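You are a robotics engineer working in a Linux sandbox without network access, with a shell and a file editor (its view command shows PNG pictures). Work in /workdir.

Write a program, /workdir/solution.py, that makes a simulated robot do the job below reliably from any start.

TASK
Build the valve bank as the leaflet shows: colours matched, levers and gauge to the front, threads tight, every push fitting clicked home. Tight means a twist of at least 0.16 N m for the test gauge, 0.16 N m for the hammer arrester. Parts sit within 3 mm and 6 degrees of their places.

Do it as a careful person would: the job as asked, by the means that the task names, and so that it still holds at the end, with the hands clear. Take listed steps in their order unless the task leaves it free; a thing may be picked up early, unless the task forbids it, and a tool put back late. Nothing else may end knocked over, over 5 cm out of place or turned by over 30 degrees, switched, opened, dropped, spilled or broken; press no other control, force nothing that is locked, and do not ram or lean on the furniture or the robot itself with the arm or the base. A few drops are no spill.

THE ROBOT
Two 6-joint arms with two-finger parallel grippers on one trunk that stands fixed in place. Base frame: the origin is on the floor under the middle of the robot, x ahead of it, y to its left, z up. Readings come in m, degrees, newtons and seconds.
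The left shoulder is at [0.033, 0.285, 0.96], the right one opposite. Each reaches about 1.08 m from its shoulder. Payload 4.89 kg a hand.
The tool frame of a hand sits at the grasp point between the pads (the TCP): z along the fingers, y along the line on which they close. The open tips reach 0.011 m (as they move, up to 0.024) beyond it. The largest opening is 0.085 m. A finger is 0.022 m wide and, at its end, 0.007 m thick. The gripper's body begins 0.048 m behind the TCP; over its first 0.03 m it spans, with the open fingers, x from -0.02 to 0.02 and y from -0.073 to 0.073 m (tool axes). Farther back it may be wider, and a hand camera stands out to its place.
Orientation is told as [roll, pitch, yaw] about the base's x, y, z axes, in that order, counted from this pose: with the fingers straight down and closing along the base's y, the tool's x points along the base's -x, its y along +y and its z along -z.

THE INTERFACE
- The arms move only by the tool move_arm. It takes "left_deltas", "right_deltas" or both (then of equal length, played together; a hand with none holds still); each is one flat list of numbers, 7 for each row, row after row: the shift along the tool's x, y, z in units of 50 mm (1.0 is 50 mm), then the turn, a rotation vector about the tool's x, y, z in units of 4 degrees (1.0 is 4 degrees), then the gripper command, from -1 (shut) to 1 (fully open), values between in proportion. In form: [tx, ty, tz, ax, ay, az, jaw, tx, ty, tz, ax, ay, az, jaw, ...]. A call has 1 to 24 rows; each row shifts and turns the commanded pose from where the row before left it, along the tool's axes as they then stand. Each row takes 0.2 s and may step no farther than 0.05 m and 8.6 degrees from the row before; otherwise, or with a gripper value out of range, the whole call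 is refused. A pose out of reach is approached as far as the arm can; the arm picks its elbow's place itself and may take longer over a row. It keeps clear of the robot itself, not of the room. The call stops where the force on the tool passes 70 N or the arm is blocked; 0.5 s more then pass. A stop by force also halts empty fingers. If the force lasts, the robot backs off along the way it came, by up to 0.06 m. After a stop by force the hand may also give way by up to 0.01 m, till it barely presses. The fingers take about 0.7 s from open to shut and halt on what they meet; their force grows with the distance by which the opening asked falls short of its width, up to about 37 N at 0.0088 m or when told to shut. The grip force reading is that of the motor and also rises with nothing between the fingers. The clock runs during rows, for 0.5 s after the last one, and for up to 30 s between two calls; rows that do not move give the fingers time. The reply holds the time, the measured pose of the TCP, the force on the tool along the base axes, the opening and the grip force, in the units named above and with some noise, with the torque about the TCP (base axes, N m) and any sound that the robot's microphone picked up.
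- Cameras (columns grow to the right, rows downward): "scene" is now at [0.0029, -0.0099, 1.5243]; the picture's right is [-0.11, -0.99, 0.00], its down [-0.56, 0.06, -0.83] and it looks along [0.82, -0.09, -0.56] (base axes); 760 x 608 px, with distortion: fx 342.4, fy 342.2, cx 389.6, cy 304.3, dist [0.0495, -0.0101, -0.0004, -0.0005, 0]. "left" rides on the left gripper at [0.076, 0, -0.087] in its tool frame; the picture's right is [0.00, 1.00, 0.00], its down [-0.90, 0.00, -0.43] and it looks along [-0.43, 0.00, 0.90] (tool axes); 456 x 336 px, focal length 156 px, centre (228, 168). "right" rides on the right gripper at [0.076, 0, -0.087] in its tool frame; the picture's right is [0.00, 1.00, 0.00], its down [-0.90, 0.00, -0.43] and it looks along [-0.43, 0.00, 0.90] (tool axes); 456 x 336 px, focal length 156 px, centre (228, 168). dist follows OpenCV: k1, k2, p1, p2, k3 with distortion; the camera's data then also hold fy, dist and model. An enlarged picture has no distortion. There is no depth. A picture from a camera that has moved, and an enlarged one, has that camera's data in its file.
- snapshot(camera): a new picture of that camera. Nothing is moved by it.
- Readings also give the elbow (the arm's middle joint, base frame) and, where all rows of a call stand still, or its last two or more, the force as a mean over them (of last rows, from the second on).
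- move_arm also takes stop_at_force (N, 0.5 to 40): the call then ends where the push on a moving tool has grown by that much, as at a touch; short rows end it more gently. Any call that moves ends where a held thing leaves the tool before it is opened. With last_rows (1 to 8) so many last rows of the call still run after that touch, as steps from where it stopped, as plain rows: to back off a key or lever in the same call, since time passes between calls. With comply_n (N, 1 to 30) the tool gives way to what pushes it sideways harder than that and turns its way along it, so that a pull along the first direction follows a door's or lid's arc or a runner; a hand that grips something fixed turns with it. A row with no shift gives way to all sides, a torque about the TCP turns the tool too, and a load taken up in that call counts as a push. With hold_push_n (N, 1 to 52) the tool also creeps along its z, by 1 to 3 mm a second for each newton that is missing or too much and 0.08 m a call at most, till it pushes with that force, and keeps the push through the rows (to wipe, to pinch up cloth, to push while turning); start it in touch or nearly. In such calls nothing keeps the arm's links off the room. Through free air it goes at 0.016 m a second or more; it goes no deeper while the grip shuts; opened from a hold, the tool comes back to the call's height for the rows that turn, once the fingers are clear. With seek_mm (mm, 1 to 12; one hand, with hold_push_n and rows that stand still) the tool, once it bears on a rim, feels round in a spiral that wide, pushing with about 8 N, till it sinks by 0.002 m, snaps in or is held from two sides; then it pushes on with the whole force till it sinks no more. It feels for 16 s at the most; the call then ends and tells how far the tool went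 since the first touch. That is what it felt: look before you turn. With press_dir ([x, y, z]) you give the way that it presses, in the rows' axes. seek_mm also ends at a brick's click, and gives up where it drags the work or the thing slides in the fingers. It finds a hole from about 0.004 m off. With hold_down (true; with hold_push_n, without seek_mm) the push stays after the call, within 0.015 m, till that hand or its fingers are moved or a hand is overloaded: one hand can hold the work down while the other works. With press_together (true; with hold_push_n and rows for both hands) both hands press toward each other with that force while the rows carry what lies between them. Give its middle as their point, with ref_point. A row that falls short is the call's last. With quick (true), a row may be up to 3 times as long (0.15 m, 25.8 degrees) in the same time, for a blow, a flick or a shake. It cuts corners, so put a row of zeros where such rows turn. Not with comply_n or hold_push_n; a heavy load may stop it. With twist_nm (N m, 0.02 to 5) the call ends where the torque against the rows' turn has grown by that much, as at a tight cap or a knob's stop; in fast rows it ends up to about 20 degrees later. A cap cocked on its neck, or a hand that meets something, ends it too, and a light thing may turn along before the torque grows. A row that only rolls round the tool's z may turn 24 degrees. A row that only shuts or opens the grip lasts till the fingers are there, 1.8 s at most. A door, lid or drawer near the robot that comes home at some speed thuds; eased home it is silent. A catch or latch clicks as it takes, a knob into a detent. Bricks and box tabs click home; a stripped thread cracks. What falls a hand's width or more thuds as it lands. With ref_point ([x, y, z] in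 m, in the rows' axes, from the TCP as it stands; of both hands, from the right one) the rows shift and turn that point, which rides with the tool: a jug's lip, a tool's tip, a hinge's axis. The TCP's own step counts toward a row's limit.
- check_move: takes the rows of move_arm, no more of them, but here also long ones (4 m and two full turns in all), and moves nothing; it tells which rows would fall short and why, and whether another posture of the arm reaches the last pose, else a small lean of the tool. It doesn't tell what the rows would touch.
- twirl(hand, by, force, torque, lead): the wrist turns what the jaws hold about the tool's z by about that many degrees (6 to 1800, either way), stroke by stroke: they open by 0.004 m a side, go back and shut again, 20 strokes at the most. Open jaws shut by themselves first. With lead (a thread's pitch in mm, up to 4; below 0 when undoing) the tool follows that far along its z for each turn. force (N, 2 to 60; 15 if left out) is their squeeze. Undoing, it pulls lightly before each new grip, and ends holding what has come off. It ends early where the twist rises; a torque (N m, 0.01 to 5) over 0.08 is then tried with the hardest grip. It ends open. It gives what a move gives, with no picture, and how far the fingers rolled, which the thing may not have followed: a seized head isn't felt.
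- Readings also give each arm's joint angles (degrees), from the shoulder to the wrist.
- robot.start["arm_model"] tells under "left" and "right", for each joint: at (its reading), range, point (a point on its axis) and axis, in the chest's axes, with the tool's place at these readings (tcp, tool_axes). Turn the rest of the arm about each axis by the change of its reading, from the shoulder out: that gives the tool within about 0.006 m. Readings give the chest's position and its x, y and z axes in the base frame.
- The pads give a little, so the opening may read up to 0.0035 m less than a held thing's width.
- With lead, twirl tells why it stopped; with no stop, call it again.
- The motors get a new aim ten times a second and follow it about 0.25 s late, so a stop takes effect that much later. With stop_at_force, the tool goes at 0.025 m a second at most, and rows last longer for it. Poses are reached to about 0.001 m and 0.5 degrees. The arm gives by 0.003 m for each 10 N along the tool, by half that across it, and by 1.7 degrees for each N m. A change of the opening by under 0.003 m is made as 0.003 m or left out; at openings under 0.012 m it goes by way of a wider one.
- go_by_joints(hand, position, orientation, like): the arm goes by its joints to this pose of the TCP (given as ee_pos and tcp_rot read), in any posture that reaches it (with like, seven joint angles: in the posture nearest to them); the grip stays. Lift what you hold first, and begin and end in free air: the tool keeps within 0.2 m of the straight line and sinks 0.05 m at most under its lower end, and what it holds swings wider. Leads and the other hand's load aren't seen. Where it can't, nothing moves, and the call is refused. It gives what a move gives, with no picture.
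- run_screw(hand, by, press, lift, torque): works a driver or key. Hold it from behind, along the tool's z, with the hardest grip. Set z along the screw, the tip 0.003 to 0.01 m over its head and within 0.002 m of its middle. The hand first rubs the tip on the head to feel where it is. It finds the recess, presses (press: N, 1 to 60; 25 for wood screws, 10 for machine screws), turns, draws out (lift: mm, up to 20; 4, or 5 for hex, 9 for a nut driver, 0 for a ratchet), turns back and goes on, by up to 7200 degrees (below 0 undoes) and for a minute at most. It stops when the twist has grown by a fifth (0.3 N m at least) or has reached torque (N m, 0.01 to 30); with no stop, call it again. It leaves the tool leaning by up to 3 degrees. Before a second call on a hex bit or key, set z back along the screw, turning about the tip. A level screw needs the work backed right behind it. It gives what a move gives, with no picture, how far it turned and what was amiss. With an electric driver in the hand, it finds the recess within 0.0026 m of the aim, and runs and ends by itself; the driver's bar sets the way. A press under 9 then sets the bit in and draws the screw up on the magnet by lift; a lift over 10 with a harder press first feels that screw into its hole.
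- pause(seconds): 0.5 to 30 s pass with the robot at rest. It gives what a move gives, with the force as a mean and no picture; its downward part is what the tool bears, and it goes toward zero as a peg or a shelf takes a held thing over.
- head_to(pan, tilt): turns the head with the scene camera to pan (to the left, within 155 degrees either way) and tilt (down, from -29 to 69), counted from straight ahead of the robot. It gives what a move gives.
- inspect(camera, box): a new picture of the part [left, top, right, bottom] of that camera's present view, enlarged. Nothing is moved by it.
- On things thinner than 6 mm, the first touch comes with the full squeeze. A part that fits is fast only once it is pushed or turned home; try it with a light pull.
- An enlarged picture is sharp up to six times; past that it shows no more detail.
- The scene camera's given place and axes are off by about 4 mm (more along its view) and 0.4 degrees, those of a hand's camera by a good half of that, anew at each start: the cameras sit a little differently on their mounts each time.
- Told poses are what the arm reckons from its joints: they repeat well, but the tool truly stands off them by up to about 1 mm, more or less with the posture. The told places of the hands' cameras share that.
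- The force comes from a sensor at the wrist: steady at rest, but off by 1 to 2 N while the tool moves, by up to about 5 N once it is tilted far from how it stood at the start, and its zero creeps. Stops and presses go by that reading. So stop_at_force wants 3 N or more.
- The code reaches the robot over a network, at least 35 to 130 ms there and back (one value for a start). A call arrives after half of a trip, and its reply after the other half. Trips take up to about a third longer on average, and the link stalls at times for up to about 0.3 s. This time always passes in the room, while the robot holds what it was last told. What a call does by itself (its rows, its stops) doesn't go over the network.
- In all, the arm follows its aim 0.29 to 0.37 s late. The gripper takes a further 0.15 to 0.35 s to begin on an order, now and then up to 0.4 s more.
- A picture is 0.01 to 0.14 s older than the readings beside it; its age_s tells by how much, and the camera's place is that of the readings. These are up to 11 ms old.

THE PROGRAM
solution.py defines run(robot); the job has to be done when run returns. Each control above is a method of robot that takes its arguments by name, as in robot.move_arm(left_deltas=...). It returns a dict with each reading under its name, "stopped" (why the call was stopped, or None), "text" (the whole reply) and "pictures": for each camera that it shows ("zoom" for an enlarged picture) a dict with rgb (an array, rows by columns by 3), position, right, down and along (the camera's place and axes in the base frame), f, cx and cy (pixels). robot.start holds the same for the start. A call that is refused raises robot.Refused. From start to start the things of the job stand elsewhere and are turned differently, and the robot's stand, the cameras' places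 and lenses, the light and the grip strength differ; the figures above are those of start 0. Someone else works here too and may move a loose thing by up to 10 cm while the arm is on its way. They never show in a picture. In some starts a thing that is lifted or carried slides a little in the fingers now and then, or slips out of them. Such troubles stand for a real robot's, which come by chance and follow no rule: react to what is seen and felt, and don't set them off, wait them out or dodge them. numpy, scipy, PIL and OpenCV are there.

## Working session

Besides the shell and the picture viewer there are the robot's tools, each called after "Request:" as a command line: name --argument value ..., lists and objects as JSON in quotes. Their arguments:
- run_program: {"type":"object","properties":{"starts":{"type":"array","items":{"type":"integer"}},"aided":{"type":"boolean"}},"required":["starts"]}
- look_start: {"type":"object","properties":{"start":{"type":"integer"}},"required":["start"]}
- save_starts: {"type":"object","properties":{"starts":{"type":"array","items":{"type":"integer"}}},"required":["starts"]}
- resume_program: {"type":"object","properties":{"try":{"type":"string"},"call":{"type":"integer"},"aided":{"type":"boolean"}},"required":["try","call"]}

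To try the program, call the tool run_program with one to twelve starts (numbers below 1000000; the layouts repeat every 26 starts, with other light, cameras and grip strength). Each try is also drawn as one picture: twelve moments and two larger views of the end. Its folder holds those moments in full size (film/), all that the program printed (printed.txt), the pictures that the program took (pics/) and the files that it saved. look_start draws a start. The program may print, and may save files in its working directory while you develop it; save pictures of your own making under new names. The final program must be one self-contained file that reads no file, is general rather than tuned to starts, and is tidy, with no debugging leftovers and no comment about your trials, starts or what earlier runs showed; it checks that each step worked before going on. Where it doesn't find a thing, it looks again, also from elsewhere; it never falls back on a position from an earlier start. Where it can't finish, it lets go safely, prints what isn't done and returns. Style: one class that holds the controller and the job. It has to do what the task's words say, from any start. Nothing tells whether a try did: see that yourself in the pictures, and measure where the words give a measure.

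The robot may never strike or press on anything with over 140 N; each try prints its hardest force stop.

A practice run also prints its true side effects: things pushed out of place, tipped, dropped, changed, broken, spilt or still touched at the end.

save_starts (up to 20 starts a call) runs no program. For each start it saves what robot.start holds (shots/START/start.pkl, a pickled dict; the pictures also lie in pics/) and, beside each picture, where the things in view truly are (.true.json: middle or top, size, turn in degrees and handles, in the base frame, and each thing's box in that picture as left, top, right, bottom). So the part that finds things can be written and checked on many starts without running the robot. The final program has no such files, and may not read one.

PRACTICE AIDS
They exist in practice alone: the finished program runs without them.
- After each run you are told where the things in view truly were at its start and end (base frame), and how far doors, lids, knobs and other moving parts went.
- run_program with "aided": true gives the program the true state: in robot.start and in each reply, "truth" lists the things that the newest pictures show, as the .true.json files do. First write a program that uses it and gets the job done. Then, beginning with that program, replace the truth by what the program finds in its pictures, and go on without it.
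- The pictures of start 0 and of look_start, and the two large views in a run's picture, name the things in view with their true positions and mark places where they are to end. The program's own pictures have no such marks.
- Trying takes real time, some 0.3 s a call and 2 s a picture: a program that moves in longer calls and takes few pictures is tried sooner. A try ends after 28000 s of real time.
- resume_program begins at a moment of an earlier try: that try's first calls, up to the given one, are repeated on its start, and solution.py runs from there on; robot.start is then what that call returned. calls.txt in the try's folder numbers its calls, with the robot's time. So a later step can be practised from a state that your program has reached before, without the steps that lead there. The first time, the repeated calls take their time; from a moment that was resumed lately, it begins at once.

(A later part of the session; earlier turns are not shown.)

```bash
cd /workdir/dev; cat p6_plan.py
```

```text
# ---------------------------------------------------------------- room for the arms

CRUISE = 0.1  # the least height over the table at which an empty hand travels
CARRY = 0.04  # the same for a hand with a part, which so has little way to fall
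STANDOFF = 0.045  # how far back a hand waits before it goes in to grasp
HOVER = 0.03  # how far over its seat a part is looked at


def room(hand, pose, opening, things, held=None, enough=0.012):
    """The gaps that a hand, its arm and what it holds leave to the table and to each of some things."""
    bodies = [(gripper(round(opening / MM)), pose)] + ([(held.body, pose @ inverse(held.grasp.pose))] if held else [])
    middles, radii = arm_spheres(hand, pose)
    gaps = [min((middles[:, 2] - radii).min(), *(carry(p, body.corners)[:, 2].min() for body, p in bodies)) - TABLE]
    for thing in things:
        if thing.name in HANDS:
            others, sizes = arm_spheres(thing.name, thing.pose)
            least = (np.linalg.norm(middles[:, None] - others, axis=2) - radii[:, None] - sizes).min() - 0.02
        elif (middles[:, 2] - radii).min() < thing.pose[2, 3] + 2 * thing.body.half.max() + enough:
            least = (clearance(thing.body, carry(inverse(thing.pose), middles)) - radii).min()
        else:
            least = enough
        gaps.append(min(least, *(gap(body, p, thing.body, thing.pose, enough) for body, p in bodies)))
    return np.minimum(gaps, enough)


def crowding(gaps):
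    """What it costs to work with these gaps."""
    return np.inf if gaps.min() < 0.8 * MM else 3 * (np.maximum(0, 1 - gaps / (8 * MM)) ** 2).sum()


def strain(hand, *poses):
    """What it costs to reach all these poses, which is more near the arm's limits."""
    slack = np.min([posture(hand, pose).slack for pose in poses], axis=0)
    return np.where(slack < 5, np.inf, 2 * np.maximum(0, 1 - slack / 30) ** 2)[()]


def low_way(hand, start, goal, gaps, margin):
    """A way that passes low over each thing in its course and climbs only where it has to."""
    poses = [start] + route(hand, start, goal, 0.02)
    rises = []
    for pose in poses:
        least = CARRY - gaps(pose, things=[], enough=np.inf)[0]
        clear = (up for up in least + np.arange(0, 0.3, 0.01) if gaps(shift(z=up) @ pose).min() >= margin)
        rises.append(next(clear, least))
    rises[0], rises[-1] = max(0, rises[0]), max(0, rises[-1])
    spots = np.array(poses)[:, :3, 3]
    apart = np.linalg.norm(spots[:, None, :2] - spots[:, :2], axis=2)
    heights = (spots[:, 2] + rises - 2 * np.maximum(0, apart - 0.02)).max(1)
    stations = [start] + [shift(z=z - pose[2, 3]) @ pose for pose, z in zip(poses, heights)] + [goal]
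    legs = [line(a, b, 0.025, 8) for a, b in zip(stations, stations[1:])]
    return sum(legs[:-1], []) + legs[-2][-1:] + legs[-1] + [goal]


def high_ways(hand, start, goal, gaps):
    """Ways that go up, across and down, the lower ones first. They rest at their corners."""
    def raised(pose, rise, inward):
        lowest = pose[2, 3] - gaps(pose, things=[], enough=np.inf)[0]
        up = max(0, max(lowest + CRUISE, min(start[2, 3], goal[2, 3])) + rise - pose[2, 3])
        return frame(up * (Z + inward * unit((shoulder(hand) - pose[:3, 3]) * [1, 1, 0]))) @ pose

    leaving, arriving = ([pose @ shift(z=-back) for back in (0, 0.08)] for pose in (start, goal))
    rises = 0, 0.03, 0.06, 0.1, 0.14, 0.19, 0.25, 0.32
    for rise, first, last, inward in itertools.product(rises, leaving, arriving, (0, 0.5, 1.2)):
        stations = [start, first, raised(first, rise, inward), raised(last, rise, inward), last, goal]
        legs = [route(hand, a, b) for a, b in zip(stations, stations[1:]) if not np.allclose(a, b)]
        yield [pose for leg in legs for pose in leg + leg[-1:]] + [goal]


def way_to(hand, start, goal, opening, things, held=None):
    """The lowest clear way from one tool pose to another, as a list of poses, or None."""
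    for margin in (0.02, 0.012):
        gaps = functools.partial(room, hand, opening=opening, things=things, held=held, enough=margin)
        needed = np.minimum(gaps(start), gaps(goal)) - 1.5 * MM
        low_ways = [low_way(hand, start, goal, gaps, margin)] if held else []
        for path in itertools.chain(low_ways, high_ways(hand, start, goal, gaps)):
            if posture(hand, np.array(path)).slack.min() > min(2, posture(hand, start).slack - 2):
                halves = [frame((a[:3, 3] + b[:3, 3]) / 2, b[:3, :3]) for a, b in zip([start] + path, path)]
                if all((gaps(pose) >= needed).all() for pose in path + halves):
                    return path
    return None


def lookouts(hand, mount, spot, things):
    """Two tool poses from which a hand's camera sees a spot well, one from each side, or fewer."""
    away, poses = unit((spot - shoulder(hand)) * [1, 1, 0]), []
    marks = spot + 0.012 * np.vstack([np.eye(3), -np.eye(3)[:2]])
    screens = [thing for thing in things if np.linalg.norm(middle_of(thing) - spot) > 5 * MM]
    for side in (-1, 1):
        options = []
        for tilt, distance, roll in itertools.product((0, 15, 30, 45), (0.11, 0.14, 0.18, 0.22), (60, 100, 25, 140)):
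            z = away * np.sin(np.radians(tilt)) - Z * np.cos(np.radians(tilt))
            cost = tilt / 30 + distance * 12 + abs(roll - 70) / 50
            options.append((cost, rolled(hand, spot - distance * z, z, side * roll)))
        least, best = np.inf, None
        for cost, pose in sorted(options, key=lambda option: option[0]):
            cost += strain(hand, pose)
            if cost < least and room(hand, pose, FULL_OPENING, things, enough=0.02).min() >= 0.02:
                eye = (pose @ mount)[:3, 3]
                hidden = [hides(t.body, carry(inverse(t.pose), marks), carry(inverse(t.pose), eye)) for t in screens]
                cost += 4 * np.any(hidden, axis=0).mean()
                if cost < least:
                    least, best = cost, pose
        poses += [best] * (best is not None)
    return poses


# ---------------------------------------------------------------- grasps, and chains of them from table to seat

def family(width, cost, heights, azimuths, tilts, depths=(0.016,), before=(np.eye(4),), aside=0):
    """Grasps as grasp_at gives them, with width and heights in mm,
    moved aside along the closing line and then by each of before."""
    return [Record(pose=at @ grasp_at(height * MM, azimuth, tilt, depth) @ shift(y=aside * np.sign(180 - azimuth)),
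                   width=width * MM, cost=cost + 120 * (depth - depths[0]))
            for at, height, azimuth, tilt, depth in itertools.product(before, heights, azimuths, tilts, depths)]


def low_grasps(width, floor):
    """Grasps from above on a low round part, with the lowest corner of the pads at a height (mm) near its axis."""
    grasps = []
    for tilt in spread(0, 8, 16, 24, 30, 36, 42, 48, 56):
        slant = np.sin(np.radians(abs(tilt)))
        inset = min(11, 2.2 / max(slant, 0.01))
        pose = grasp_at((floor + inset * slant) * MM, 0, tilt, tip_reach(width * MM))
        grasps.append(Record(pose=pose @ shift(x=np.sign(tilt) * (inset - 11) * MM), width=width * MM, cost=0))
    return grasps


def spread(*angles):
    """Some angles, each to either side."""
    return sorted({sign * a for a in angles for sign in (-1, 1)})


@functools.lru_cache(maxsize=None)
def grasps_of(kind):
    """The ways to hold a kind of part. For a round part only those at azimuth 0 are listed."""
    top, side, bottom = spread(0, 8, 16, 24, 32, 42), spread(60, 75, 90, 105, 120), spread(150, 180)
    if kind == "gauge":
        rim = [shift(z=0.0455) @ turn(X, a) for a in range(0, 360, 15)]
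        grasps = (family(22, 0, [45.5], (90, 270), range(-135, 136, 15), (0.022, 0.03, 0.036))
                  + family(50, 0, [0], (0, 180), (45, 60, 75, 90, 105, 120, 135), (0.017, 0.020), rim))
    elif kind == "valve":
        along = [a + b for a in (0, 180) for b in (-18, 0, 18)]
        across = [a + b for a in (90, 270) for b in (-20, 0, 20)]
        grasps = (family(25.2, 0, [46], along, top) + family(27, 0.3, (12, 28), along, side + bottom)
                  + family(37.5, 0.8, [28], across, side, (0.013, 0.015), aside=5 * MM)
                  + family(37.5, 1.5, [42], across, top, aside=5 * MM)
                  + family(25.2, 1, [2], range(0, 360, 15), spread(90, 115), (0.016, 0.019)))
    elif kind == "arrester":
        grasps = (family(26.6, 0, [74], [0], top) + family(26.6, 0, (42, 52, 62), [0], side, (0.016, 0.020))
                  + family(26.6, 0.5, (33, 72, 80), [0], side, (0.016, 0.020)))
    elif kind == "tube":
        grasps = family(16, 0, [58], [0], top) + family(16, 0.3, (15, 26, 37), [0], side, (0.019, 0.021))
    elif kind == "stop":
        grasps = low_grasps(25.3, 6) + family(25.3, 1, [10], [0], side + bottom, (0.018,))
    else:
        grasps = low_grasps(25.1, 2.5) + family(25.1, 1, [11], [0], side, (0.018,))
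    if kind in ("valve", "tube", "stop", "cover"):
        length = 2 * body_of(kind).half[2]
        ends = [shift(z=length / 2) @ turn(Z, a) @ turn(X, 90) for a in (range(0, 360, 15) if kind == "valve" else [0])]
        grasps += family(length / MM, 2.5, [0], [0], spread(90), [tip_reach(length) - 0.006], ends)
    return [g for g in grasps
            if all(gap(gripper(round(g.width / MM) + 4), g.pose @ shift(z=-back), body_of(kind), np.eye(4), 0) == 0
                   for back in (0, 0.012, 0.024))]


@functools.lru_cache(maxsize=None)
def symmetries(kind, step):
    """The turns that leave a kind of part as it is."""
    turns = [np.eye(4)] if has_front(kind) else [turn(Z, a) for a in range(0, 360, step)]
    if kind in ("tube", "cover"):
        turns += [end_for_end(body_of(kind)) @ t for t in turns]
    return np.array(turns)


def cheapest(options, extra, count):
    """The few options with the least cost, after adding an extra that is slow to work out."""
    chosen = []
    for option in sorted(options, key=lambda o: o.cost):
        if option.cost >= (chosen[-1].cost if len(chosen) == count else np.inf):
            break
        option.cost += extra(option)
        if option.cost < np.inf:
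            chosen = sorted(chosen + [option], key=lambda o: o.cost)[:count]
    return chosen


def wound(seat, tool, degrees):
    """A tool pose turned clockwise about a seat's axis."""
    return seat.pose @ turn(Z, -degrees) @ inverse(seat.pose) @ tool


def stances(hand, grasp, thing, purpose):
    """The ways in which an arm can reach a grasp on a part, either where it lies or in its seat."""
    twins = symmetries(kind_of(thing.name), 15)
    tools = thing.pose @ twins @ grasp.pose
    lean = np.degrees(np.arccos(np.clip(-tools[:, 2, 2], -1, 1)))
    usable = lean <= {"pick": 62, "push": 45, "screw": 20}[purpose]
    if not usable.any():
        return []
    twins, tools, lean = twins[usable], tools[usable], lean[usable]
    if purpose == "pick":
        reached = [tools @ shift(z=-STANDOFF), shift(z=STANDOFF) @ tools]
    else:
        reached = [shift(z=thing.travel + HOVER) @ tools]
        reached += [wound(thing, tools, degrees) for degrees in range(10, 191, 10) if purpose == "screw"]
    costs = lean / 2 if purpose == "screw" else (lean / 35) ** 2
    costs = costs + strain(hand, tools, *reached) + abs(posture(hand, tools).roll) / 400
    return [Record(hand=hand, grasp=grasp, twin=twin, tool=tool, cost=cost,
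                   back=-tool[:3, 2] if purpose == "pick" else Z)
            for twin, tool, cost in zip(twins, tools, costs) if cost < np.inf]


def picks_of(part):
    return [s for hand in HANDS for grasp in grasps_of(kind_of(part.name)) for s in stances(hand, grasp, part, "pick")]


def pinches_of(part):
    """Stances that take a part about its middle, skewed and off-centre if need be, to get it out of a tight spot."""
    slants = [(0, 0), *itertools.product((6, 12, 18, 25, 35, 48), range(0, 360, 30))]
    corners, pinches = carry(part.pose, part.body.corners) - middle_of(part), []
    for (lean, way), roll, aside in itertools.product(slants, range(0, 360, 15), spread(0, 7)):
        tool = frame(middle_of(part)) @ turn(heading(way), lean) @ turn(Z, roll) @ frame(axes=DOWN)
        low, high = np.quantile(corners @ tool[:3, 1], (0, 1))
        if high - low < 0.06:
            tool = tool @ shift(aside * MM, (low + high) / 2, 2 * MM - tip_reach(high - low))
            pinches.append(Record(pose=inverse(part.pose) @ tool, width=high - low, leeway=high - low - 8 * MM,
                                  cost=(lean / 35) ** 2 + 200 * (high - low) + abs(aside) / 20))
    tools = part.pose @ np.array([pinch.pose for pinch in pinches])
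    return [Record(hand=hand, grasp=pinch, twin=np.eye(4), tool=tool, cost=pinch.cost + cost, back=-tool[:3, 2])
            for hand in HANDS
            for pinch, tool, cost in zip(pinches, tools, strain(hand, tools, tools @ shift(z=-STANDOFF)))]


def tightness(stance, things):
    """What the things round a stance add to its cost. Chooses how far the fingers open there."""
    least, width = np.inf, stance.grasp.width
    shut = crowding(room(stance.hand, stance.tool, width, things))
    for extra in (0.018, 0.012, 0.007) if shut < np.inf else ():
        gaps = np.min([room(stance.hand, frame(stance.back * way) @ stance.tool, width + extra, things)
                       for way in (0, 0.02, STANDOFF)], axis=0)
        cost = (shut + crowding(gaps)) / 2 + 60 * (0.018 - extra)
        if cost < least:
            least, stance.opening = cost, width + extra
        if crowding(gaps) < shut + 0.3:
            break
    return least


def easiest(options, things):
    """The stance that costs least among the things round it, or None."""
    return next(iter(cheapest(options, lambda stance: tightness(stance, things), 1)), None)


def hindrances(part, fixed, loose):
    """The places of the loose things that are in the way of the best grasp on a part, the worst first."""
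    stance, others = easiest(picks_of(part), fixed), [thing for thing in loose if thing is not part]
    if stance is None:
        return []
    gaps = np.min([room(stance.hand, frame(way * stance.back) @ stance.tool, stance.opening, others)[1:]
                   for way in (0, 0.02, STANDOFF)], axis=0)
    return [middle_of(others[i]) for i in np.argsort(gaps) if gaps[i] < 5 * MM]


def set_downs(hand, part, site, things):
    """The stances in which a held part comes to rest on the freest spots in front of the manifold."""
    spots = carry(site, [(x, y, 0) for x in (-0.14, -0.12) for y in np.arange(-0.45, 0.45, 0.03)])
    free = np.min([clearance(t.body, carry(inverse(t.pose), spots + 0.01 * Z)) for t in things], axis=0)
    costs = 60 * np.maximum(0, 0.07 - free) + 4 * abs(spots[:, 1] - 0.08 * SIDE[hand])
    rests, options = resting_poses(part.name), []
    if part.name in PORTS:  # these can't stand on their stems; if need be they are let go nearly flat
        rests = [(turn(Y, tilt) @ turn(Z, roll), range(0, 360, 15)) for tilt in (90, 58) for roll in range(0, 360, 180)]
    for spot, (rank, (rest, headings)) in itertools.product(np.argsort(costs)[:3], enumerate(rests)):
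        centred = frame(-carry(rest, part.body.middle)) @ rest
        poses = np.array([frame(spots[spot]) @ turn(Z, h) @ centred for h in headings])
        for pose in grounded(part.body, poses, [], 0):
            for stance in stances(hand, part.grasp, placed(part.name, part.body, pose), "pick"):
                stance.cost += costs[spot] + 3 * rank + 2 * pose[0, 2]
                stance.tool = shift(z=MM) @ stance.tool
                options.append(stance)
    return options


def meeting(kind, giver, given, taken, site, things):
    """Where and how the other hand best takes a part over, or None. Given and taken are the two grasps."""
    pairs = []
    for twin in symmetries(kind, 45):
        relative = inverse(given.pose) @ twin @ taken.pose
        apart = angle(relative[:3, 2], Z)
        if apart > 55:
            pairs.append(Record(twin=twin, relative=relative, cost=(max(0, apart - 90) / 60) ** 2))

    def squeeze(pair):
        giving, taking = (gripper(round(g.width / MM) + 14) for g in (given, taken))
        return crowding(np.array([min(gap(giving, np.eye(4), taking, pair.relative @ shift(z=back), 0.008)
                                      for back in (0, -0.02, -0.045))]))

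    if not pairs:
        return None
    choices = list(itertools.product((0, 25, 50, 75), spread(0, 25, 50), (-0.1, -0.12, -0.14),
                                     (0.06, 0.085, 0.12, 0.18, 0.26)))
    places = np.array([shift(site[0] + ahead, 0, TABLE + height) @ turn(Y, -pitch) @ turn(Z, swivel)
                       for pitch, swivel, ahead, height in choices])
    place_costs = [20 * (height - ahead - 0.16) for _, _, ahead, height in choices]
    held = Record(body=body_of(kind), grasp=given)

    def reach(pair):
        facing = pair.relative[:3, 2]
        inner = aimed(carry(inverse(given.pose), [0, 0, 0.03]), Z + facing + 0.01 * X, Z - facing)
        tools = places @ aimed(np.zeros(3), -Z, -SIDE[giver] * Y) @ inverse(inner)
        takers = tools @ pair.relative
        costs = (strain(giver, tools, tools @ shift(z=-0.06)) + strain(other(giver), takers, takers @ shift(z=-0.07))
                 + place_costs)
        options = [Record(tool=tool, taker=taker, cost=cost) for tool, taker, cost in zip(tools, takers, costs)]

        def cramped(option):
            giving = placed(giver, gripper(round(given.width / MM)), option.tool)
            clear = (room(giver, option.tool, given.width + 0.014, things, held, 0.02).min() >= 0.02
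                     and room(other(giver), option.taker, taken.width + 0.014, things, None, 0.02).min() >= 0.02
                     and room(other(giver), option.taker, taken.width, [giving]).min() > 0)
            return 0 if clear else np.inf

        pair.place = next(iter(cheapest(options, cramped, 1)), None)
        return pair.place.cost if pair.place else np.inf

    return next(iter(cheapest(cheapest(pairs, squeeze, 3), reach, 1)), None)


def plan_chain(starts, seat, site, things):
    """The cheapest chain of grasps that brings a part to its seat, handing it over where need be, or None.
    A start is a stance to pick it up by, or just the hand and grasp that hold it. Each later link has
    its hand and grasp, the meeting at which it begins and the link before it; the last has its stance."""
    kind, toll = kind_of(seat.name), 9
    relays = [g for g in grasps_of(kind) if abs(g.pose[2, 2]) < 0.55 and g.cost < 0.4 and g.width < 0.03][::3]
    queue, order, settled, endings, givers = [], itertools.count(), set(), {}, [0] * 4

    def still_to_pay(hand, grasp):
        if (hand, id(grasp)) not in endings:
            endings[hand, id(grasp)] = stances(hand, grasp, seat, seat.joint)
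        return min([s.cost for s in endings[hand, id(grasp)]], default=toll)

    def price(grasp):
        failures = sum(f.width == grasp.width and not differ(f.pose, grasp.pose, 0.01, 25) for f in seat.failed_grasps)
        return grasp.cost + 4 * max(0, failures - 1)

    def queue_up(step, link, ahead):
        if link.cost + ahead < np.inf:
            heapq.heappush(queue, (link.cost + ahead, next(order), step, link))

    for start in starts:
        link = Record(hand=start.hand, grasp=start.grasp, cost=start.cost + price(start.grasp), before=None, pick=start)
        queue_up("pick" if hasattr(start, "tool") else "hold", link, still_to_pay(link.hand, link.grasp))
    while queue:
        _, _, step, link = heapq.heappop(queue)
        key = link.hand, id(link.grasp)
        if step == "done":
            return link
        if step == "seat":
            link.cost += tightness(link.stance, things)
            queue_up("done", link, 0)
        elif key in settled:
            continue
        elif step == "hold":
            settled.add(key)
            for stance in endings[key]:
                queue_up("seat", Record(**{**vars(link), "cost": link.cost + stance.cost, "stance": stance}), 0)
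            depth = len(links_of(link))
            if givers[depth] < (0, 24, 12, 0)[depth]:
                givers[depth] += 1
                queue_up("give", Record(hand=link.hand, grasp=None, cost=link.cost, giver=link), toll)
        elif step == "give":
            taker = other(link.hand)
            for grasp in grasps_of(kind):
                if still_to_pay(taker, grasp) < toll or not link.giver.before and any(grasp is g for g in relays):
                    taking = Record(hand=taker, grasp=grasp, cost=link.cost + toll + price(grasp), before=link.giver)
                    queue_up("meet", taking, still_to_pay(taker, grasp))
        else:
            if step == "pick":
                link.cost += tightness(link.pick, things)
            else:
                link.meeting = meeting(kind, link.before.hand, link.before.grasp, link.grasp, site, things)
                link.cost += link.meeting.cost if link.meeting else np.inf
            queue_up("hold", link, still_to_pay(link.hand, link.grasp))
    return None


def links_of(link):
    """The links of a chain, from the first to this one."""
    return links_of(link.before) + [link] if link else []
```

```bash
cd /workdir/dev; cat p1_geom.py p2_arm.py
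```

```text
"""Builds the valve bank: gauge, arrester, valves, tubes, collet covers and end stops, in the leaflet's order.

Each thing is known by its shape. The head finds the parts by their colours, and the hands' cameras then fit the
shapes to the edges in their pictures. For each part a chain of grasps is planned from where it lies to its seat.
The part is measured in the fingers, pushed on till it clicks or screwed in till it is tight, and looked at again.
"""

import contextlib
import functools
import heapq
import itertools
from collections import Counter
from types import SimpleNamespace as Record

import cv2
import numpy as np
from scipy.spatial.transform import Rotation

MM = 0.001
X, Y, Z = np.eye(3)


# ---------------------------------------------------------------- frames

def unit(v):
    v = np.asarray(v, float)
    return v / np.maximum(np.linalg.norm(v, axis=-1, keepdims=True), 1e-12)


def dot(a, b):
    return (a * b).sum(-1)


def frame(origin=(0, 0, 0), axes=np.eye(3)):
    """A 4 x 4 pose from its origin and the matrix of its axes."""
    pose = np.eye(4)
    pose[:3, :3], pose[:3, 3] = axes, origin
    return pose


def shift(x=0.0, y=0.0, z=0.0):
    return frame((x, y, z))


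def turn(axis, degrees):
    return frame(axes=Rotation.from_rotvec(unit(axis) * np.radians(degrees)).as_matrix())


def nudge(step):
    """The pose of a shift (m) and a rotation vector (radians)."""
    return frame(step[:3], cv2.Rodrigues(np.array(step[3:6], float))[0])


def inverse(pose):
    return frame(-pose[:3, :3].T @ pose[:3, 3], pose[:3, :3].T)


def carry(pose, points):
    return np.asarray(points, float) @ pose[:3, :3].T + pose[:3, 3]


def aimed(origin, z, x):
    """The pose whose z axis is given and whose x axis is as near as can be to x."""
    z = unit(z)
    y = unit(np.cross(z, x))
    return frame(origin, np.column_stack([np.cross(y, z), y, z]))


def heading(degrees):
    return np.array([np.cos(np.radians(degrees)), np.sin(np.radians(degrees)), 0.0])


def angle(a, b):
    return np.degrees(np.arccos(np.clip(unit(a) @ unit(b), -1, 1)))


def rotation_between(a, b):
    """Rotation vector, in a's axes and in degrees, that turns pose a to pose b."""
    return Rotation.from_matrix(a[:3, :3].T @ b[:3, :3]).as_rotvec(degrees=True)


def blend(a, b, share):
    """The pose that lies a share of the way from pose a to pose b."""
    spin = np.radians(rotation_between(a, b)) * share
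    return frame(a[:3, 3] * (1 - share) + b[:3, 3] * share, a[:3, :3]) @ nudge([0, 0, 0, *spin])


def differ(a, b, distance, degrees):
    """Whether two poses are farther apart than a distance or an angle."""
    return np.linalg.norm(a[:3, 3] - b[:3, 3]) > distance or np.linalg.norm(rotation_between(a, b)) > degrees


# ---------------------------------------------------------------- shapes made of convex solids

def solid(paint, z0, z1, r0, r1=None, sides=24, at=np.eye(4), rims=(True, True), stretch=(1, 1)):
    """A prism or frustum about z, given in mm, with its face planes and its edges."""
    turns = (np.arange(sides) + 0.5) * 2 * np.pi / sides
    ring = np.column_stack([np.cos(turns) * stretch[0], np.sin(turns) * stretch[1]])
    low = carry(at, np.column_stack([ring * r0, np.full(sides, z0)]) * MM)
    high = carry(at, np.column_stack([ring * (r0 if r1 is None else r1), np.full(sides, z1)]) * MM)
    low_next, high_next = np.roll(low, -1, 0), np.roll(high, -1, 0)
    flanks = unit(np.cross(low_next - low, high - low))
    up = np.tile(at[:3, 2], (sides, 1))
    normals = np.vstack([flanks, -up[:1], up[:1]])
    corners = np.vstack([low, high])
    return Record(paint=paint, corners=corners, normals=normals, middle=corners.mean(0),
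                  radius=np.linalg.norm(corners - corners.mean(0), axis=1).max(),
                  offsets=(normals * np.vstack([low, low[:1], high[:1]])).sum(1),
                  a=np.vstack([low, low, high]), b=np.vstack([high, low_next, high_next]),
                  face1=np.vstack([flanks] * 3), face2=np.vstack([np.roll(flanks, 1, 0), -up, up]),
                  sharp=np.repeat([sides <= 6, *rims], sides),
                  usable=np.repeat([True, *rims], sides))


def block(paint, xs, ys, zs, at=np.eye(4)):
    half = (xs[1] - xs[0]) / 2, (ys[1] - ys[0]) / 2
    return solid(paint, *zs, np.sqrt(2), sides=4, stretch=half,
                 at=at @ shift(np.mean(xs) * MM, np.mean(ys) * MM))


def lathe(paint, profile, at=np.eye(4), sides=24, crease=30):
    """The solids of a turned part whose profile is a list of (height, radius).
    Where the profile bends by less than crease, a rim shows only against the background."""
    pieces = list(zip(profile, profile[1:]))
    slopes = [np.degrees(np.arctan2(r1 - r0, z1 - z0)) for (z0, r0), (z1, r1) in pieces]
    bends = np.abs(np.diff([90, *slopes, -90]))
    solids = [solid(paint, z0, z1, r0, r1, sides, at, rims=(i == 0, True))
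              for i, ((z0, r0), (z1, r1)) in enumerate(pieces)]
    for lower, upper in zip(solids, solids[1:]):
        lower.face2[-sides:] = upper.normals[:sides]
    for i, piece in enumerate(solids):
        piece.sharp[sides:] = np.repeat(bends[i:i + 2] > crease, sides)
    return solids


def mouth(z, radius, up=True, at=np.eye(4)):
    """The opening of a bore, as a thin disc on an end face."""
    z0, z1 = (z - 0.1, z + 0.02) if up else (z - 0.02, z + 0.1)
    return solid("bore", z0, z1, radius, at=at, rims=(not up, up))


def shape(*solids):
    """A body made of solids, with all their edges and planes and with beads strung along the edges."""
    merged = {key: np.concatenate([getattr(s, key) for s in solids])
              for key in ("corners", "a", "b", "face1", "face2", "sharp", "usable")}
    lengths = np.linalg.norm(merged["b"] - merged["a"], axis=1)
    beads = [np.linspace(a, b, 2 + int(n / (7 * MM))) for a, b, n in zip(merged["a"], merged["b"], lengths)]
    beads = np.vstack(beads + [s.middle for s in solids])
    beads = beads[np.unique(np.round(beads / (3 * MM)), axis=0, return_index=True)[1]]
    low, high = merged["corners"].min(0), merged["corners"].max(0)
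    return Record(solids=solids, beads=beads, middle=(low + high) / 2, half=(high - low) / 2, **merged,
                  normals=np.vstack([s.normals for s in solids]), offsets=np.concatenate([s.offsets for s in solids]),
                  first_planes=np.cumsum([0] + [len(s.offsets) for s in solids[:-1]]))


def placed(name, body, pose):
    return Record(name=name, body=body, pose=pose)


def middle_of(thing):
    return carry(thing.pose, thing.body.middle)


def hides(body, points, eye):
    """Which points a shape hides from an eye, all in the shape's frame."""
    hidden = np.zeros(len(points), bool)
    ways = unit(eye - points)
    for s in body.solids:
        near = np.flatnonzero(np.linalg.norm(np.cross(ways, s.middle - eye), axis=1) < s.radius)
        if len(near):
            room = s.offsets - 0.15 * MM - points[near] @ s.normals.T
            rate = (eye - points[near]) @ s.normals.T
            cut = room / np.where(np.abs(rate) < 1e-12, 1e-12, rate)
            hidden[near] |= np.where(rate < 0, cut, 0).max(1) < np.where(rate >= 0, cut, 1).min(1)
    return hidden


def outline(body, eye, spacing):
    """Points on the edges that show from an eye, and the edge of each."""
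    front1 = (body.face1 * (eye - body.a)).sum(1) > 0
    front2 = (body.face2 * (eye - body.a)).sum(1) > 0
    edges = np.flatnonzero(body.usable & ((front1 != front2) | (body.sharp & front1)))
    counts = np.maximum(1, np.round(np.linalg.norm(body.b - body.a, axis=1)[edges] / spacing)).astype(int)
    edge = np.repeat(edges, counts)
    along = (np.arange(len(edge)) - np.repeat(np.cumsum(counts) - counts, counts) + 0.5) / np.repeat(counts, counts)
    points = body.a[edge] + (body.b - body.a)[edge] * along[:, None]
    seen = ~hides(body, points, eye)
    return points[seen], edge[seen]


def clearance(body, points):
    """For each point its distance from the shape (a lower bound; negative inside)."""
    planes = np.maximum.reduceat(points @ body.normals.T - body.offsets, body.first_planes, axis=1).min(1)
    return np.maximum(planes, (np.abs(points - body.middle) - body.half).max(1))


def gap(first, first_pose, second, second_pose, enough=0.03):
    """About how far two placed shapes are apart, up to a distance that is enough."""
    least = enough
    relative = inverse(first_pose) @ second_pose
    apart = np.abs(carry(relative, second.middle) - first.middle) - first.half - np.abs(relative[:3, :3]) @ second.half
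    if apart.max() > enough:
        return enough
    for body, points in ((first, carry(relative, second.beads)), (second, carry(inverse(relative), first.beads))):
        points = points[(np.abs(points - body.middle) < body.half + least).all(1)]
        if len(points):
            least = min(least, clearance(body, points).min())
    return least


# ---------------------------------------------------------------- the arms

HANDS = ("left", "right")
SIDE = {"left": 1, "right": -1}
DOWN = np.diag([-1.0, 1.0, -1.0])
UPPER_ARM, FOREARM, SIDESTEP, WRIST_LINK, HAND_LENGTH = 0.425, 0.392, 0.134, 0.100, 0.242
FULL_OPENING = 0.085


def other(hand):
    return "right" if hand == "left" else "left"


def shoulder(hand):
    return np.array([0.06, 0.42 * SIDE[hand], 0.96])


def posture(hand, pose):
    """The elbow-up posture for a tool pose, or for each of many.
    Its slack is how far (degrees) it is from any limit."""
    side, x, z = SIDE[hand], pose[..., :3, 0], pose[..., :3, 2]
    knuckle = pose[..., :3, 3] - HAND_LENGTH * z
    dx, dy, _ = (knuckle - shoulder(hand)).T
    pan = (np.arctan2(dy, dx) + side * np.arcsin(np.minimum(1, SIDESTEP / np.hypot(dx, dy))))[..., None]
    ahead, across = np.cos(pan) * X + np.sin(pan) * Y, np.cos(pan) * Y - np.sin(pan) * X
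    link = unit(dot(z, ahead)[..., None] * Z - z[..., 2:] * ahead)
    wrist = knuckle - WRIST_LINK * link + side * SIDESTEP * across
    out, up = dot(wrist - shoulder(hand), ahead), wrist[..., 2] - shoulder(hand)[2]
    bend = np.arccos(np.clip((out ** 2 + up ** 2 - UPPER_ARM ** 2 - FOREARM ** 2) / (2 * UPPER_ARM * FOREARM), -1, 1))
    lean = np.arctan2(out, up) - np.arctan2(FOREARM * np.sin(bend), UPPER_ARM + FOREARM * np.cos(bend))
    elbow = shoulder(hand) + UPPER_ARM * (np.sin(lean)[..., None] * ahead + np.cos(lean)[..., None] * Z)
    roll = np.degrees(np.arctan2(-side * dot(link, pose[..., :3, 1]), -dot(link, x)))
    fold, bend = np.degrees(lean + bend + np.arctan2(link[..., 2], dot(link, ahead))), np.degrees(bend)
    slack = np.min([bend - 7, 150 - bend, 172 - abs(roll), fold + 20, 205 - fold,
                    70 - abs(np.degrees(np.arcsin(np.clip(dot(z, across), -1, 1))))], axis=0)
    return Record(slack=slack, roll=roll, link=link, elbow=elbow, wrist=wrist, knuckle=knuckle,
                  hub=knuckle - WRIST_LINK * link)


def rolled(hand, origin, z, roll):
    """The tool pose with this place and direction at which the last joint reads roll."""
    pose = aimed(origin, z, np.cross(z, [0.3, 0.9, 0.1]))
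    return aimed(origin, z, -posture(hand, pose).link) @ turn(Z, -SIDE[hand] * roll)


def route(hand, start, goal, pace=0.04, swing=7.5):
    """Tool poses in a straight line to a goal, rolling the way that the last joint allows."""
    rolls = posture(hand, start).roll, posture(hand, goal).roll
    count = max(1, np.linalg.norm(goal[:3, 3] - start[:3, 3]) / pace)
    while True:
        shares = np.linspace(0, 1, int(np.ceil(count)) + 1)
        poses = [rolled(hand, start[:3, 3] * (1 - s) + goal[:3, 3] * s, start[:3, 2] * (1 - s) + goal[:3, 2] * s,
                        rolls[0] * (1 - s) + rolls[1] * s) for s in shares]
        widest = max(np.linalg.norm(rotation_between(a, b)) for a, b in zip(poses, poses[1:]))
        if widest <= swing:
            return poses[1:]
        count = max(count + 1, count * widest / swing)


def line(start, goal, pace=0.04, swing=7.5):
    """Tool poses in a straight line to a goal that is turned only a little."""
    way, spin = np.linalg.norm(goal[:3, 3] - start[:3, 3]), np.linalg.norm(rotation_between(start, goal))
    count = int(np.ceil(max(1, way / pace, spin / swing)))
    return [blend(start, goal, share) for share in np.linspace(0, 1, count + 1)[1:]]


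def tip_reach(opening):
    """How far the fingertips reach beyond the TCP at an opening."""
    return np.sqrt(0.0575 ** 2 - (opening / 2 - 0.0057) ** 2) - 0.033


@functools.lru_cache(maxsize=None)
def gripper(opening_mm):
    """The shape of a hand, in its tool frame."""
    half, tip = opening_mm / 2, tip_reach(opening_mm * MM) / MM

    def link(start, end, width, at):
        span = np.subtract(end, start)
        at = at @ aimed((0, start[0] * MM, start[1] * MM), (0, *span), X)
        return block("black", (-width, width), (-6, 6), (-5, np.hypot(*span) + 5), at)

    solids = [block("black", (-20, 20), (-24, 24), (-70, -49)), block("black", (-22, 22), (-42, 42), (-96, -64)),
              solid("black", -200, -94, 39, sides=12), block("black", (-52, -26), (-17, 17), (-124, -84)),
              block("camera", (62, 100), (-17, 17), (-118, -80)), block("camera", (30, 64), (-6, 6), (-126, -104))]
    for at in (np.eye(4), turn(Z, 180)):
        joint, knuckle = (half + 7.5, tip - 44.5), (half + 25.5, tip - 51)
        crank = (55 + opening_mm / 12, -63.5 - opening_mm * 0.28)
        solids += [block("pad", (-11, 11), (half, half + 7), (tip - 37.5, tip), at),
                   block("black", (-8, 8), (half + 7, half + 12.5), (tip - 42, tip - 5), at),
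                   link((13.2, -77.5), joint, 19, at), link(joint, knuckle, 14, at), link(crank, knuckle, 14, at)]
    return shape(*solids)


def arm_spheres(hand, pose):
    """Middles and radii of spheres that cover the forearm and the wrist."""
    arm = posture(hand, pose)
    chain = [arm.elbow, arm.wrist, arm.hub, arm.knuckle, pose[:3, 3] - 0.16 * pose[:3, 2]]
    middles = [a + (b - a) * s for a, b, n in zip(chain, chain[1:], (6, 2, 2, 2)) for s in np.arange(n) / n]
    return np.array(middles + chain[-1:]), np.array([0.06] * 10 + [0.05, 0.045, 0.04])


def grasp_at(height, azimuth, tilt, depth=0.012):
    """A tool pose in a part's frame. The pads close across the part's axis at this height, the
    hand coming from above (tilt 0) or from the side (tilt 90) and pointing along the azimuth."""
    return shift(z=height) @ turn(Z, azimuth) @ turn(Y, -tilt) @ frame(axes=DOWN) @ shift(z=-depth)
```

```bash
cd /workdir/dev; cat w0.py; cat p8_dev.py | head -220; ls /workdir/runs/042_start184 /workdir/runs/042_start184/st | head -60; cat /workdir/runs/042_start184/printed.txt
```

```text
from lib import *
SHAPES = {**BODIES, "manifold": MANIFOLD, "rack": RACK, "holder": HOLDER, "leaflet": LEAFLET, "wall": WALL}
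NAMES = {id(b): n for n, b in SHAPES.items()}
def load_state(path):
    class U(pickle.Unpickler):
        def persistent_load(self, n): return SHAPES[n]
    return U(open(path, "rb")).load()
def save_state(state,path):
    class P(pickle.Pickler):
        def persistent_id(self, o): return NAMES.get(id(o))
    P(open(path,"wb")).dump(state)
def load_dump(f):
    d=pickle.load(open(f,'rb')); vs=[]
    for s in d['views']:
        rgb=cv2.imdecode(s.png,1); cam=Record(mount=s.mount,grey=s.grey)
        v=Record(camera=cam,told=s.told,f=s.f,centre=s.centre,size=s.size,tone=np.log(cv2.GaussianBlur(rgb.astype(np.float32),(0,0),0.8)+10),blind=cv2.imdecode(s.blindpng,0),paints={},rgb=rgb)
        vs.append(v)
    d['views']=vs; d['known']=[placed(n,SHAPES[n],p) for n,p in d['known']]
    d['hints']=[placed(n,SHAPES[n],p) for n,p in d.get('hints',[])]
    return d


# ================================================================ DEV ONLY
import os, pickle, time, traceback
np.set_printoptions(precision=2, suppress=True, linewidth=200)
RESUME = None
ONLY = None
LOG = open("log.txt", "w")
B = None


def log(*a):
    print(f"[{B.robot.n:4d} {B.readings['clock']:6.1f}]", "  " * DEPTH[0], *a, file=LOG, flush=True)


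DEPTH = [0]
SAID = Counter()
_print = print


def print(*a, **k):
    if "file" not in k:
        SAID[str(a)] += 1
        if SAID[str(a)] > 2:
            return
    _print(*a, **k)


class Tap:
    def __init__(self, robot, n=0):
        self.r, self.n, self.start, self.Refused = robot, n, robot.start, robot.Refused

    def __getattr__(self, name):
        def f(**k):
            self.n += 1
            out = getattr(self.r, name)(**k)
            if out.get("stopped") or out.get("heard"):
                log("!!", str(out.get("stopped"))[:110], "| heard", out.get("heard"))
            return out
        return f


def brief(x):
    if isinstance(x, np.ndarray) and x.shape == (4, 4):
        return f"@{np.round(x[:3, 3] * 1000, 1).tolist()} z{np.round(x[:3, 2], 2).tolist()}"
    if isinstance(x, np.ndarray):
        return str(np.round(x, 3).tolist())
    if isinstance(x, Record):
        if hasattr(x, "name"):
            return x.name + (f"@{np.round(middle_of(x) * 1000).astype(int).tolist()}t{angle(x.pose[:3, 2], Z):.0f}" if hasattr(x, "pose") else "") + (f" tr{x.trust:.2f}" if hasattr(x, "trust") else "")
        if hasattr(x, "hand"):
            return f"<{x.hand} w{x.grasp.width * 1000:.0f} c{x.cost:.1f}" + (f" lean{angle(x.tool[:3, 2], -Z):.0f} roll{posture(x.hand, x.tool).roll:.0f} op{getattr(x, 'opening', 0) * 1000:.0f}" if hasattr(x, "tool") else "") + ">"
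        return "R"
    if isinstance(x, list):
        return "[" + ", ".join(map(brief, x)) + "]"
    return str(x)[:40]


def err(a, b):
    return f"d{(b[:3, 3] - a[:3, 3]) * 1000} r{a[:3, :3] @ rotation_between(a, b)}"


def traced(name):
    f = getattr(ValveBank, name)

    def g(self, *a, **k):
        log(name, *map(brief, a))
        DEPTH[0] += 1
        try:
            return f(self, *a, **k)
        except Trouble as t:
            if not hasattr(t, "told"):
                t.told = log("TROUBLE", t)
            raise
        finally:
            DEPTH[0] -= 1
    setattr(ValveBank, name, g)


for _n in ("examine find_missing pick hand_over put_aside move_aside clear_spot fetch mount press set_right check screw_in push_in").split():
    traced(_n)


def hook(name):
    def deco(g):
        if hasattr(ValveBank, name):
            f = getattr(ValveBank, name)
            setattr(ValveBank, name, lambda *a, **k: g(f, *a, **k))
        else:
            f = globals()[name]
            globals()[name] = lambda *a, **k: g(f, *a, **k)
    return deco


@hook("make_view")
def _(f, picture, camera):
    v = f(picture, camera)
    v.rgb, v.n = picture["rgb"], B.robot.n
    return v


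def slim(v):
    return Record(**{k: x for k, x in vars(v).items() if k not in ("tone", "paints", "colour", "camera", "rgb", "blind")},
                  png=cv2.imencode(".png", v.rgb)[1], blindpng=cv2.imencode(".png", v.blind)[1], mount=v.camera.mount, grey=v.camera.grey)


def dump(tag, views, things, **more):
    os.makedirs("dbg", exist_ok=True)
    ims = []
    for v in views:
        im = v.rgb.copy()
        im[v.blind > 0] = im[v.blind > 0] * 0.8 + [0, 0, 40]
        for t in things:
            pts = outline(t.body, carry(inverse(t.pose), eye_of(v)[:3, 3]), 2 * MM)[0]
            for u in project(v, carry(t.pose, pts)):
                if np.abs(u).max() < 5000:
                    cv2.circle(im, tuple(np.round(u * 16).astype(int)), 10, (0, 255, 255), -1, cv2.LINE_AA, 4)
        ims.append(im if len(views) == 1 else cv2.resize(im, (456, 336), interpolation=cv2.INTER_AREA))
    cv2.imwrite(f"dbg/{B.robot.n:04d}_{tag}.jpg", np.hstack(ims)[:, :, ::-1])
    pickle.dump(dict(views=[slim(v) for v in views], things=[(t.name, t.pose) for t in things], known=[(t.name, t.pose) for t in B.standing()], **more),
                open(f"dbg/{B.robot.n:04d}_{tag}.pkl", "wb"))


@hook("find_parts")
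def _(f, names, views, known, area, hints=(), **k):
    t = time.process_time()
    out = f(names, views, known, area, hints, **k)
    log(f"found ({time.process_time() - t:.0f}s of {len(names)})", brief(out))
    dump("find", views, out, names=names, area=area, hints=[(h.name, h.pose) for h in hints])
    return out


@hook("plan_chain")
def _(f, starts, seat, *a):
    t = time.process_time()
    out = f(starts, seat, *a)
    log(f"plan ({time.process_time() - t:.0f}s)", brief(links_of(out)))
    return out


LASTFIT = []


@hook("fit")
def _(f, body, pose, views, *a, **k):
    out = f(body, pose, views, *a, **k)
    LASTFIT.append((body, pose, views, out))
    del LASTFIT[:-100]
    return out


def tell_fit(tag, name, ref=None, count=1):
    body, pose, views, out = max(LASTFIT[-count:], key=lambda x: x[3][1])
    log(tag, f"{out[1]:.2f}", err(pose if ref is None else ref, out[0]))
    dump(tag, views, [placed(name, body, out[0])], start=pose)


@hook("look_at_held")
def _(f, self, hand, views, offset=np.eye(4)):
    name, grasp, tool = self.held[hand].name, self.held[hand].grasp.pose, offset @ self.pose(hand)
    LASTFIT.clear()
    try:
        return f(self, hand, views, offset)
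    finally:
        if self.held[hand]:
            after = placed(name, BODIES[name], tool @ inverse(self.held[hand].grasp.pose))
            log("held", f"{LASTFIT[0][3][1]:.2f} {max(x[3][1] for x in LASTFIT[:60]):.2f} {LASTREFIT[0][1]:.2f}", "tool axes:", err(inverse(grasp), inverse(self.held[hand].grasp.pose)), "w", self.width(hand))
        else:
            after = placed(name, BODIES[name], tool @ inverse(grasp))
        dump("held", views, [after], tool=tool, grasp=grasp, width=self.width(hand))


@hook("calibrate")
def _(f, body, pose, views, reaches):
    out = f(body, pose, views, reaches)
    log("calibrate", out[0][:3, 3] * 1000, np.array(out[1]))
    return out


@hook("glide")
def _(f, self, hand, goal, pace=0.02, **k):
    rest = self.force(hand)
    out = f(self, hand, goal, pace, **k)
    if out and pace == 0.004:
        log("touch", err(goal, self.pose(hand)), "F", self.force(hand) - rest)
    return out


@hook("comes_free")
def _(f, self, hand, rest):
    HOME[0] = hand, self.pose(hand), rest
    try:
        out = f(self, hand, rest)
    finally:
        HOME[0] = None
    log("FREE" if out else "BOUND")
    return out


@hook("register")
def _(f, view, things, blockers):
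    out = f(view, things, blockers)
    log("register", out[:3, 3] * 1000)
    return out


@hook("take")
def _(f, self, hand, part, grasp, goal):
    if not any(self.held.values()):
        tell_fit("pre", part.name)
    f(self, hand, part, grasp, goal)
    log("took", err(goal, self.pose(hand)), "w", self.width(hand), "g", self.readings[f"{hand}_finger_force"], "F", self.force(hand))


@hook("set_fingers")
def _(f, self, hand, opening):
    f(self, hand, opening)
    if opening == 0 and not HOME[0]:
        log("shut", self.width(hand))

/workdir/runs/042_start184:
calls.txt
dbg
film
film.png
log.txt
pics
printed.txt
solution.py
0 692 ['[27, -3, 16] z[-0.3, 1.0, 0.0]'] ['the stop was not found', 'the left hand has no clear way', 'the left hand has no clear way']
drop at 0.036 0.117 0.045 -> 1 882 ['[86, 72, 13] z[0.0, -0.0, -1.0]'] ['pick']
GAVE UP the left hand has no clear way
calls 903 clock 1781.0 real 594ls: cannot access '/workdir/runs/042_start184/st': No such file or directory
```

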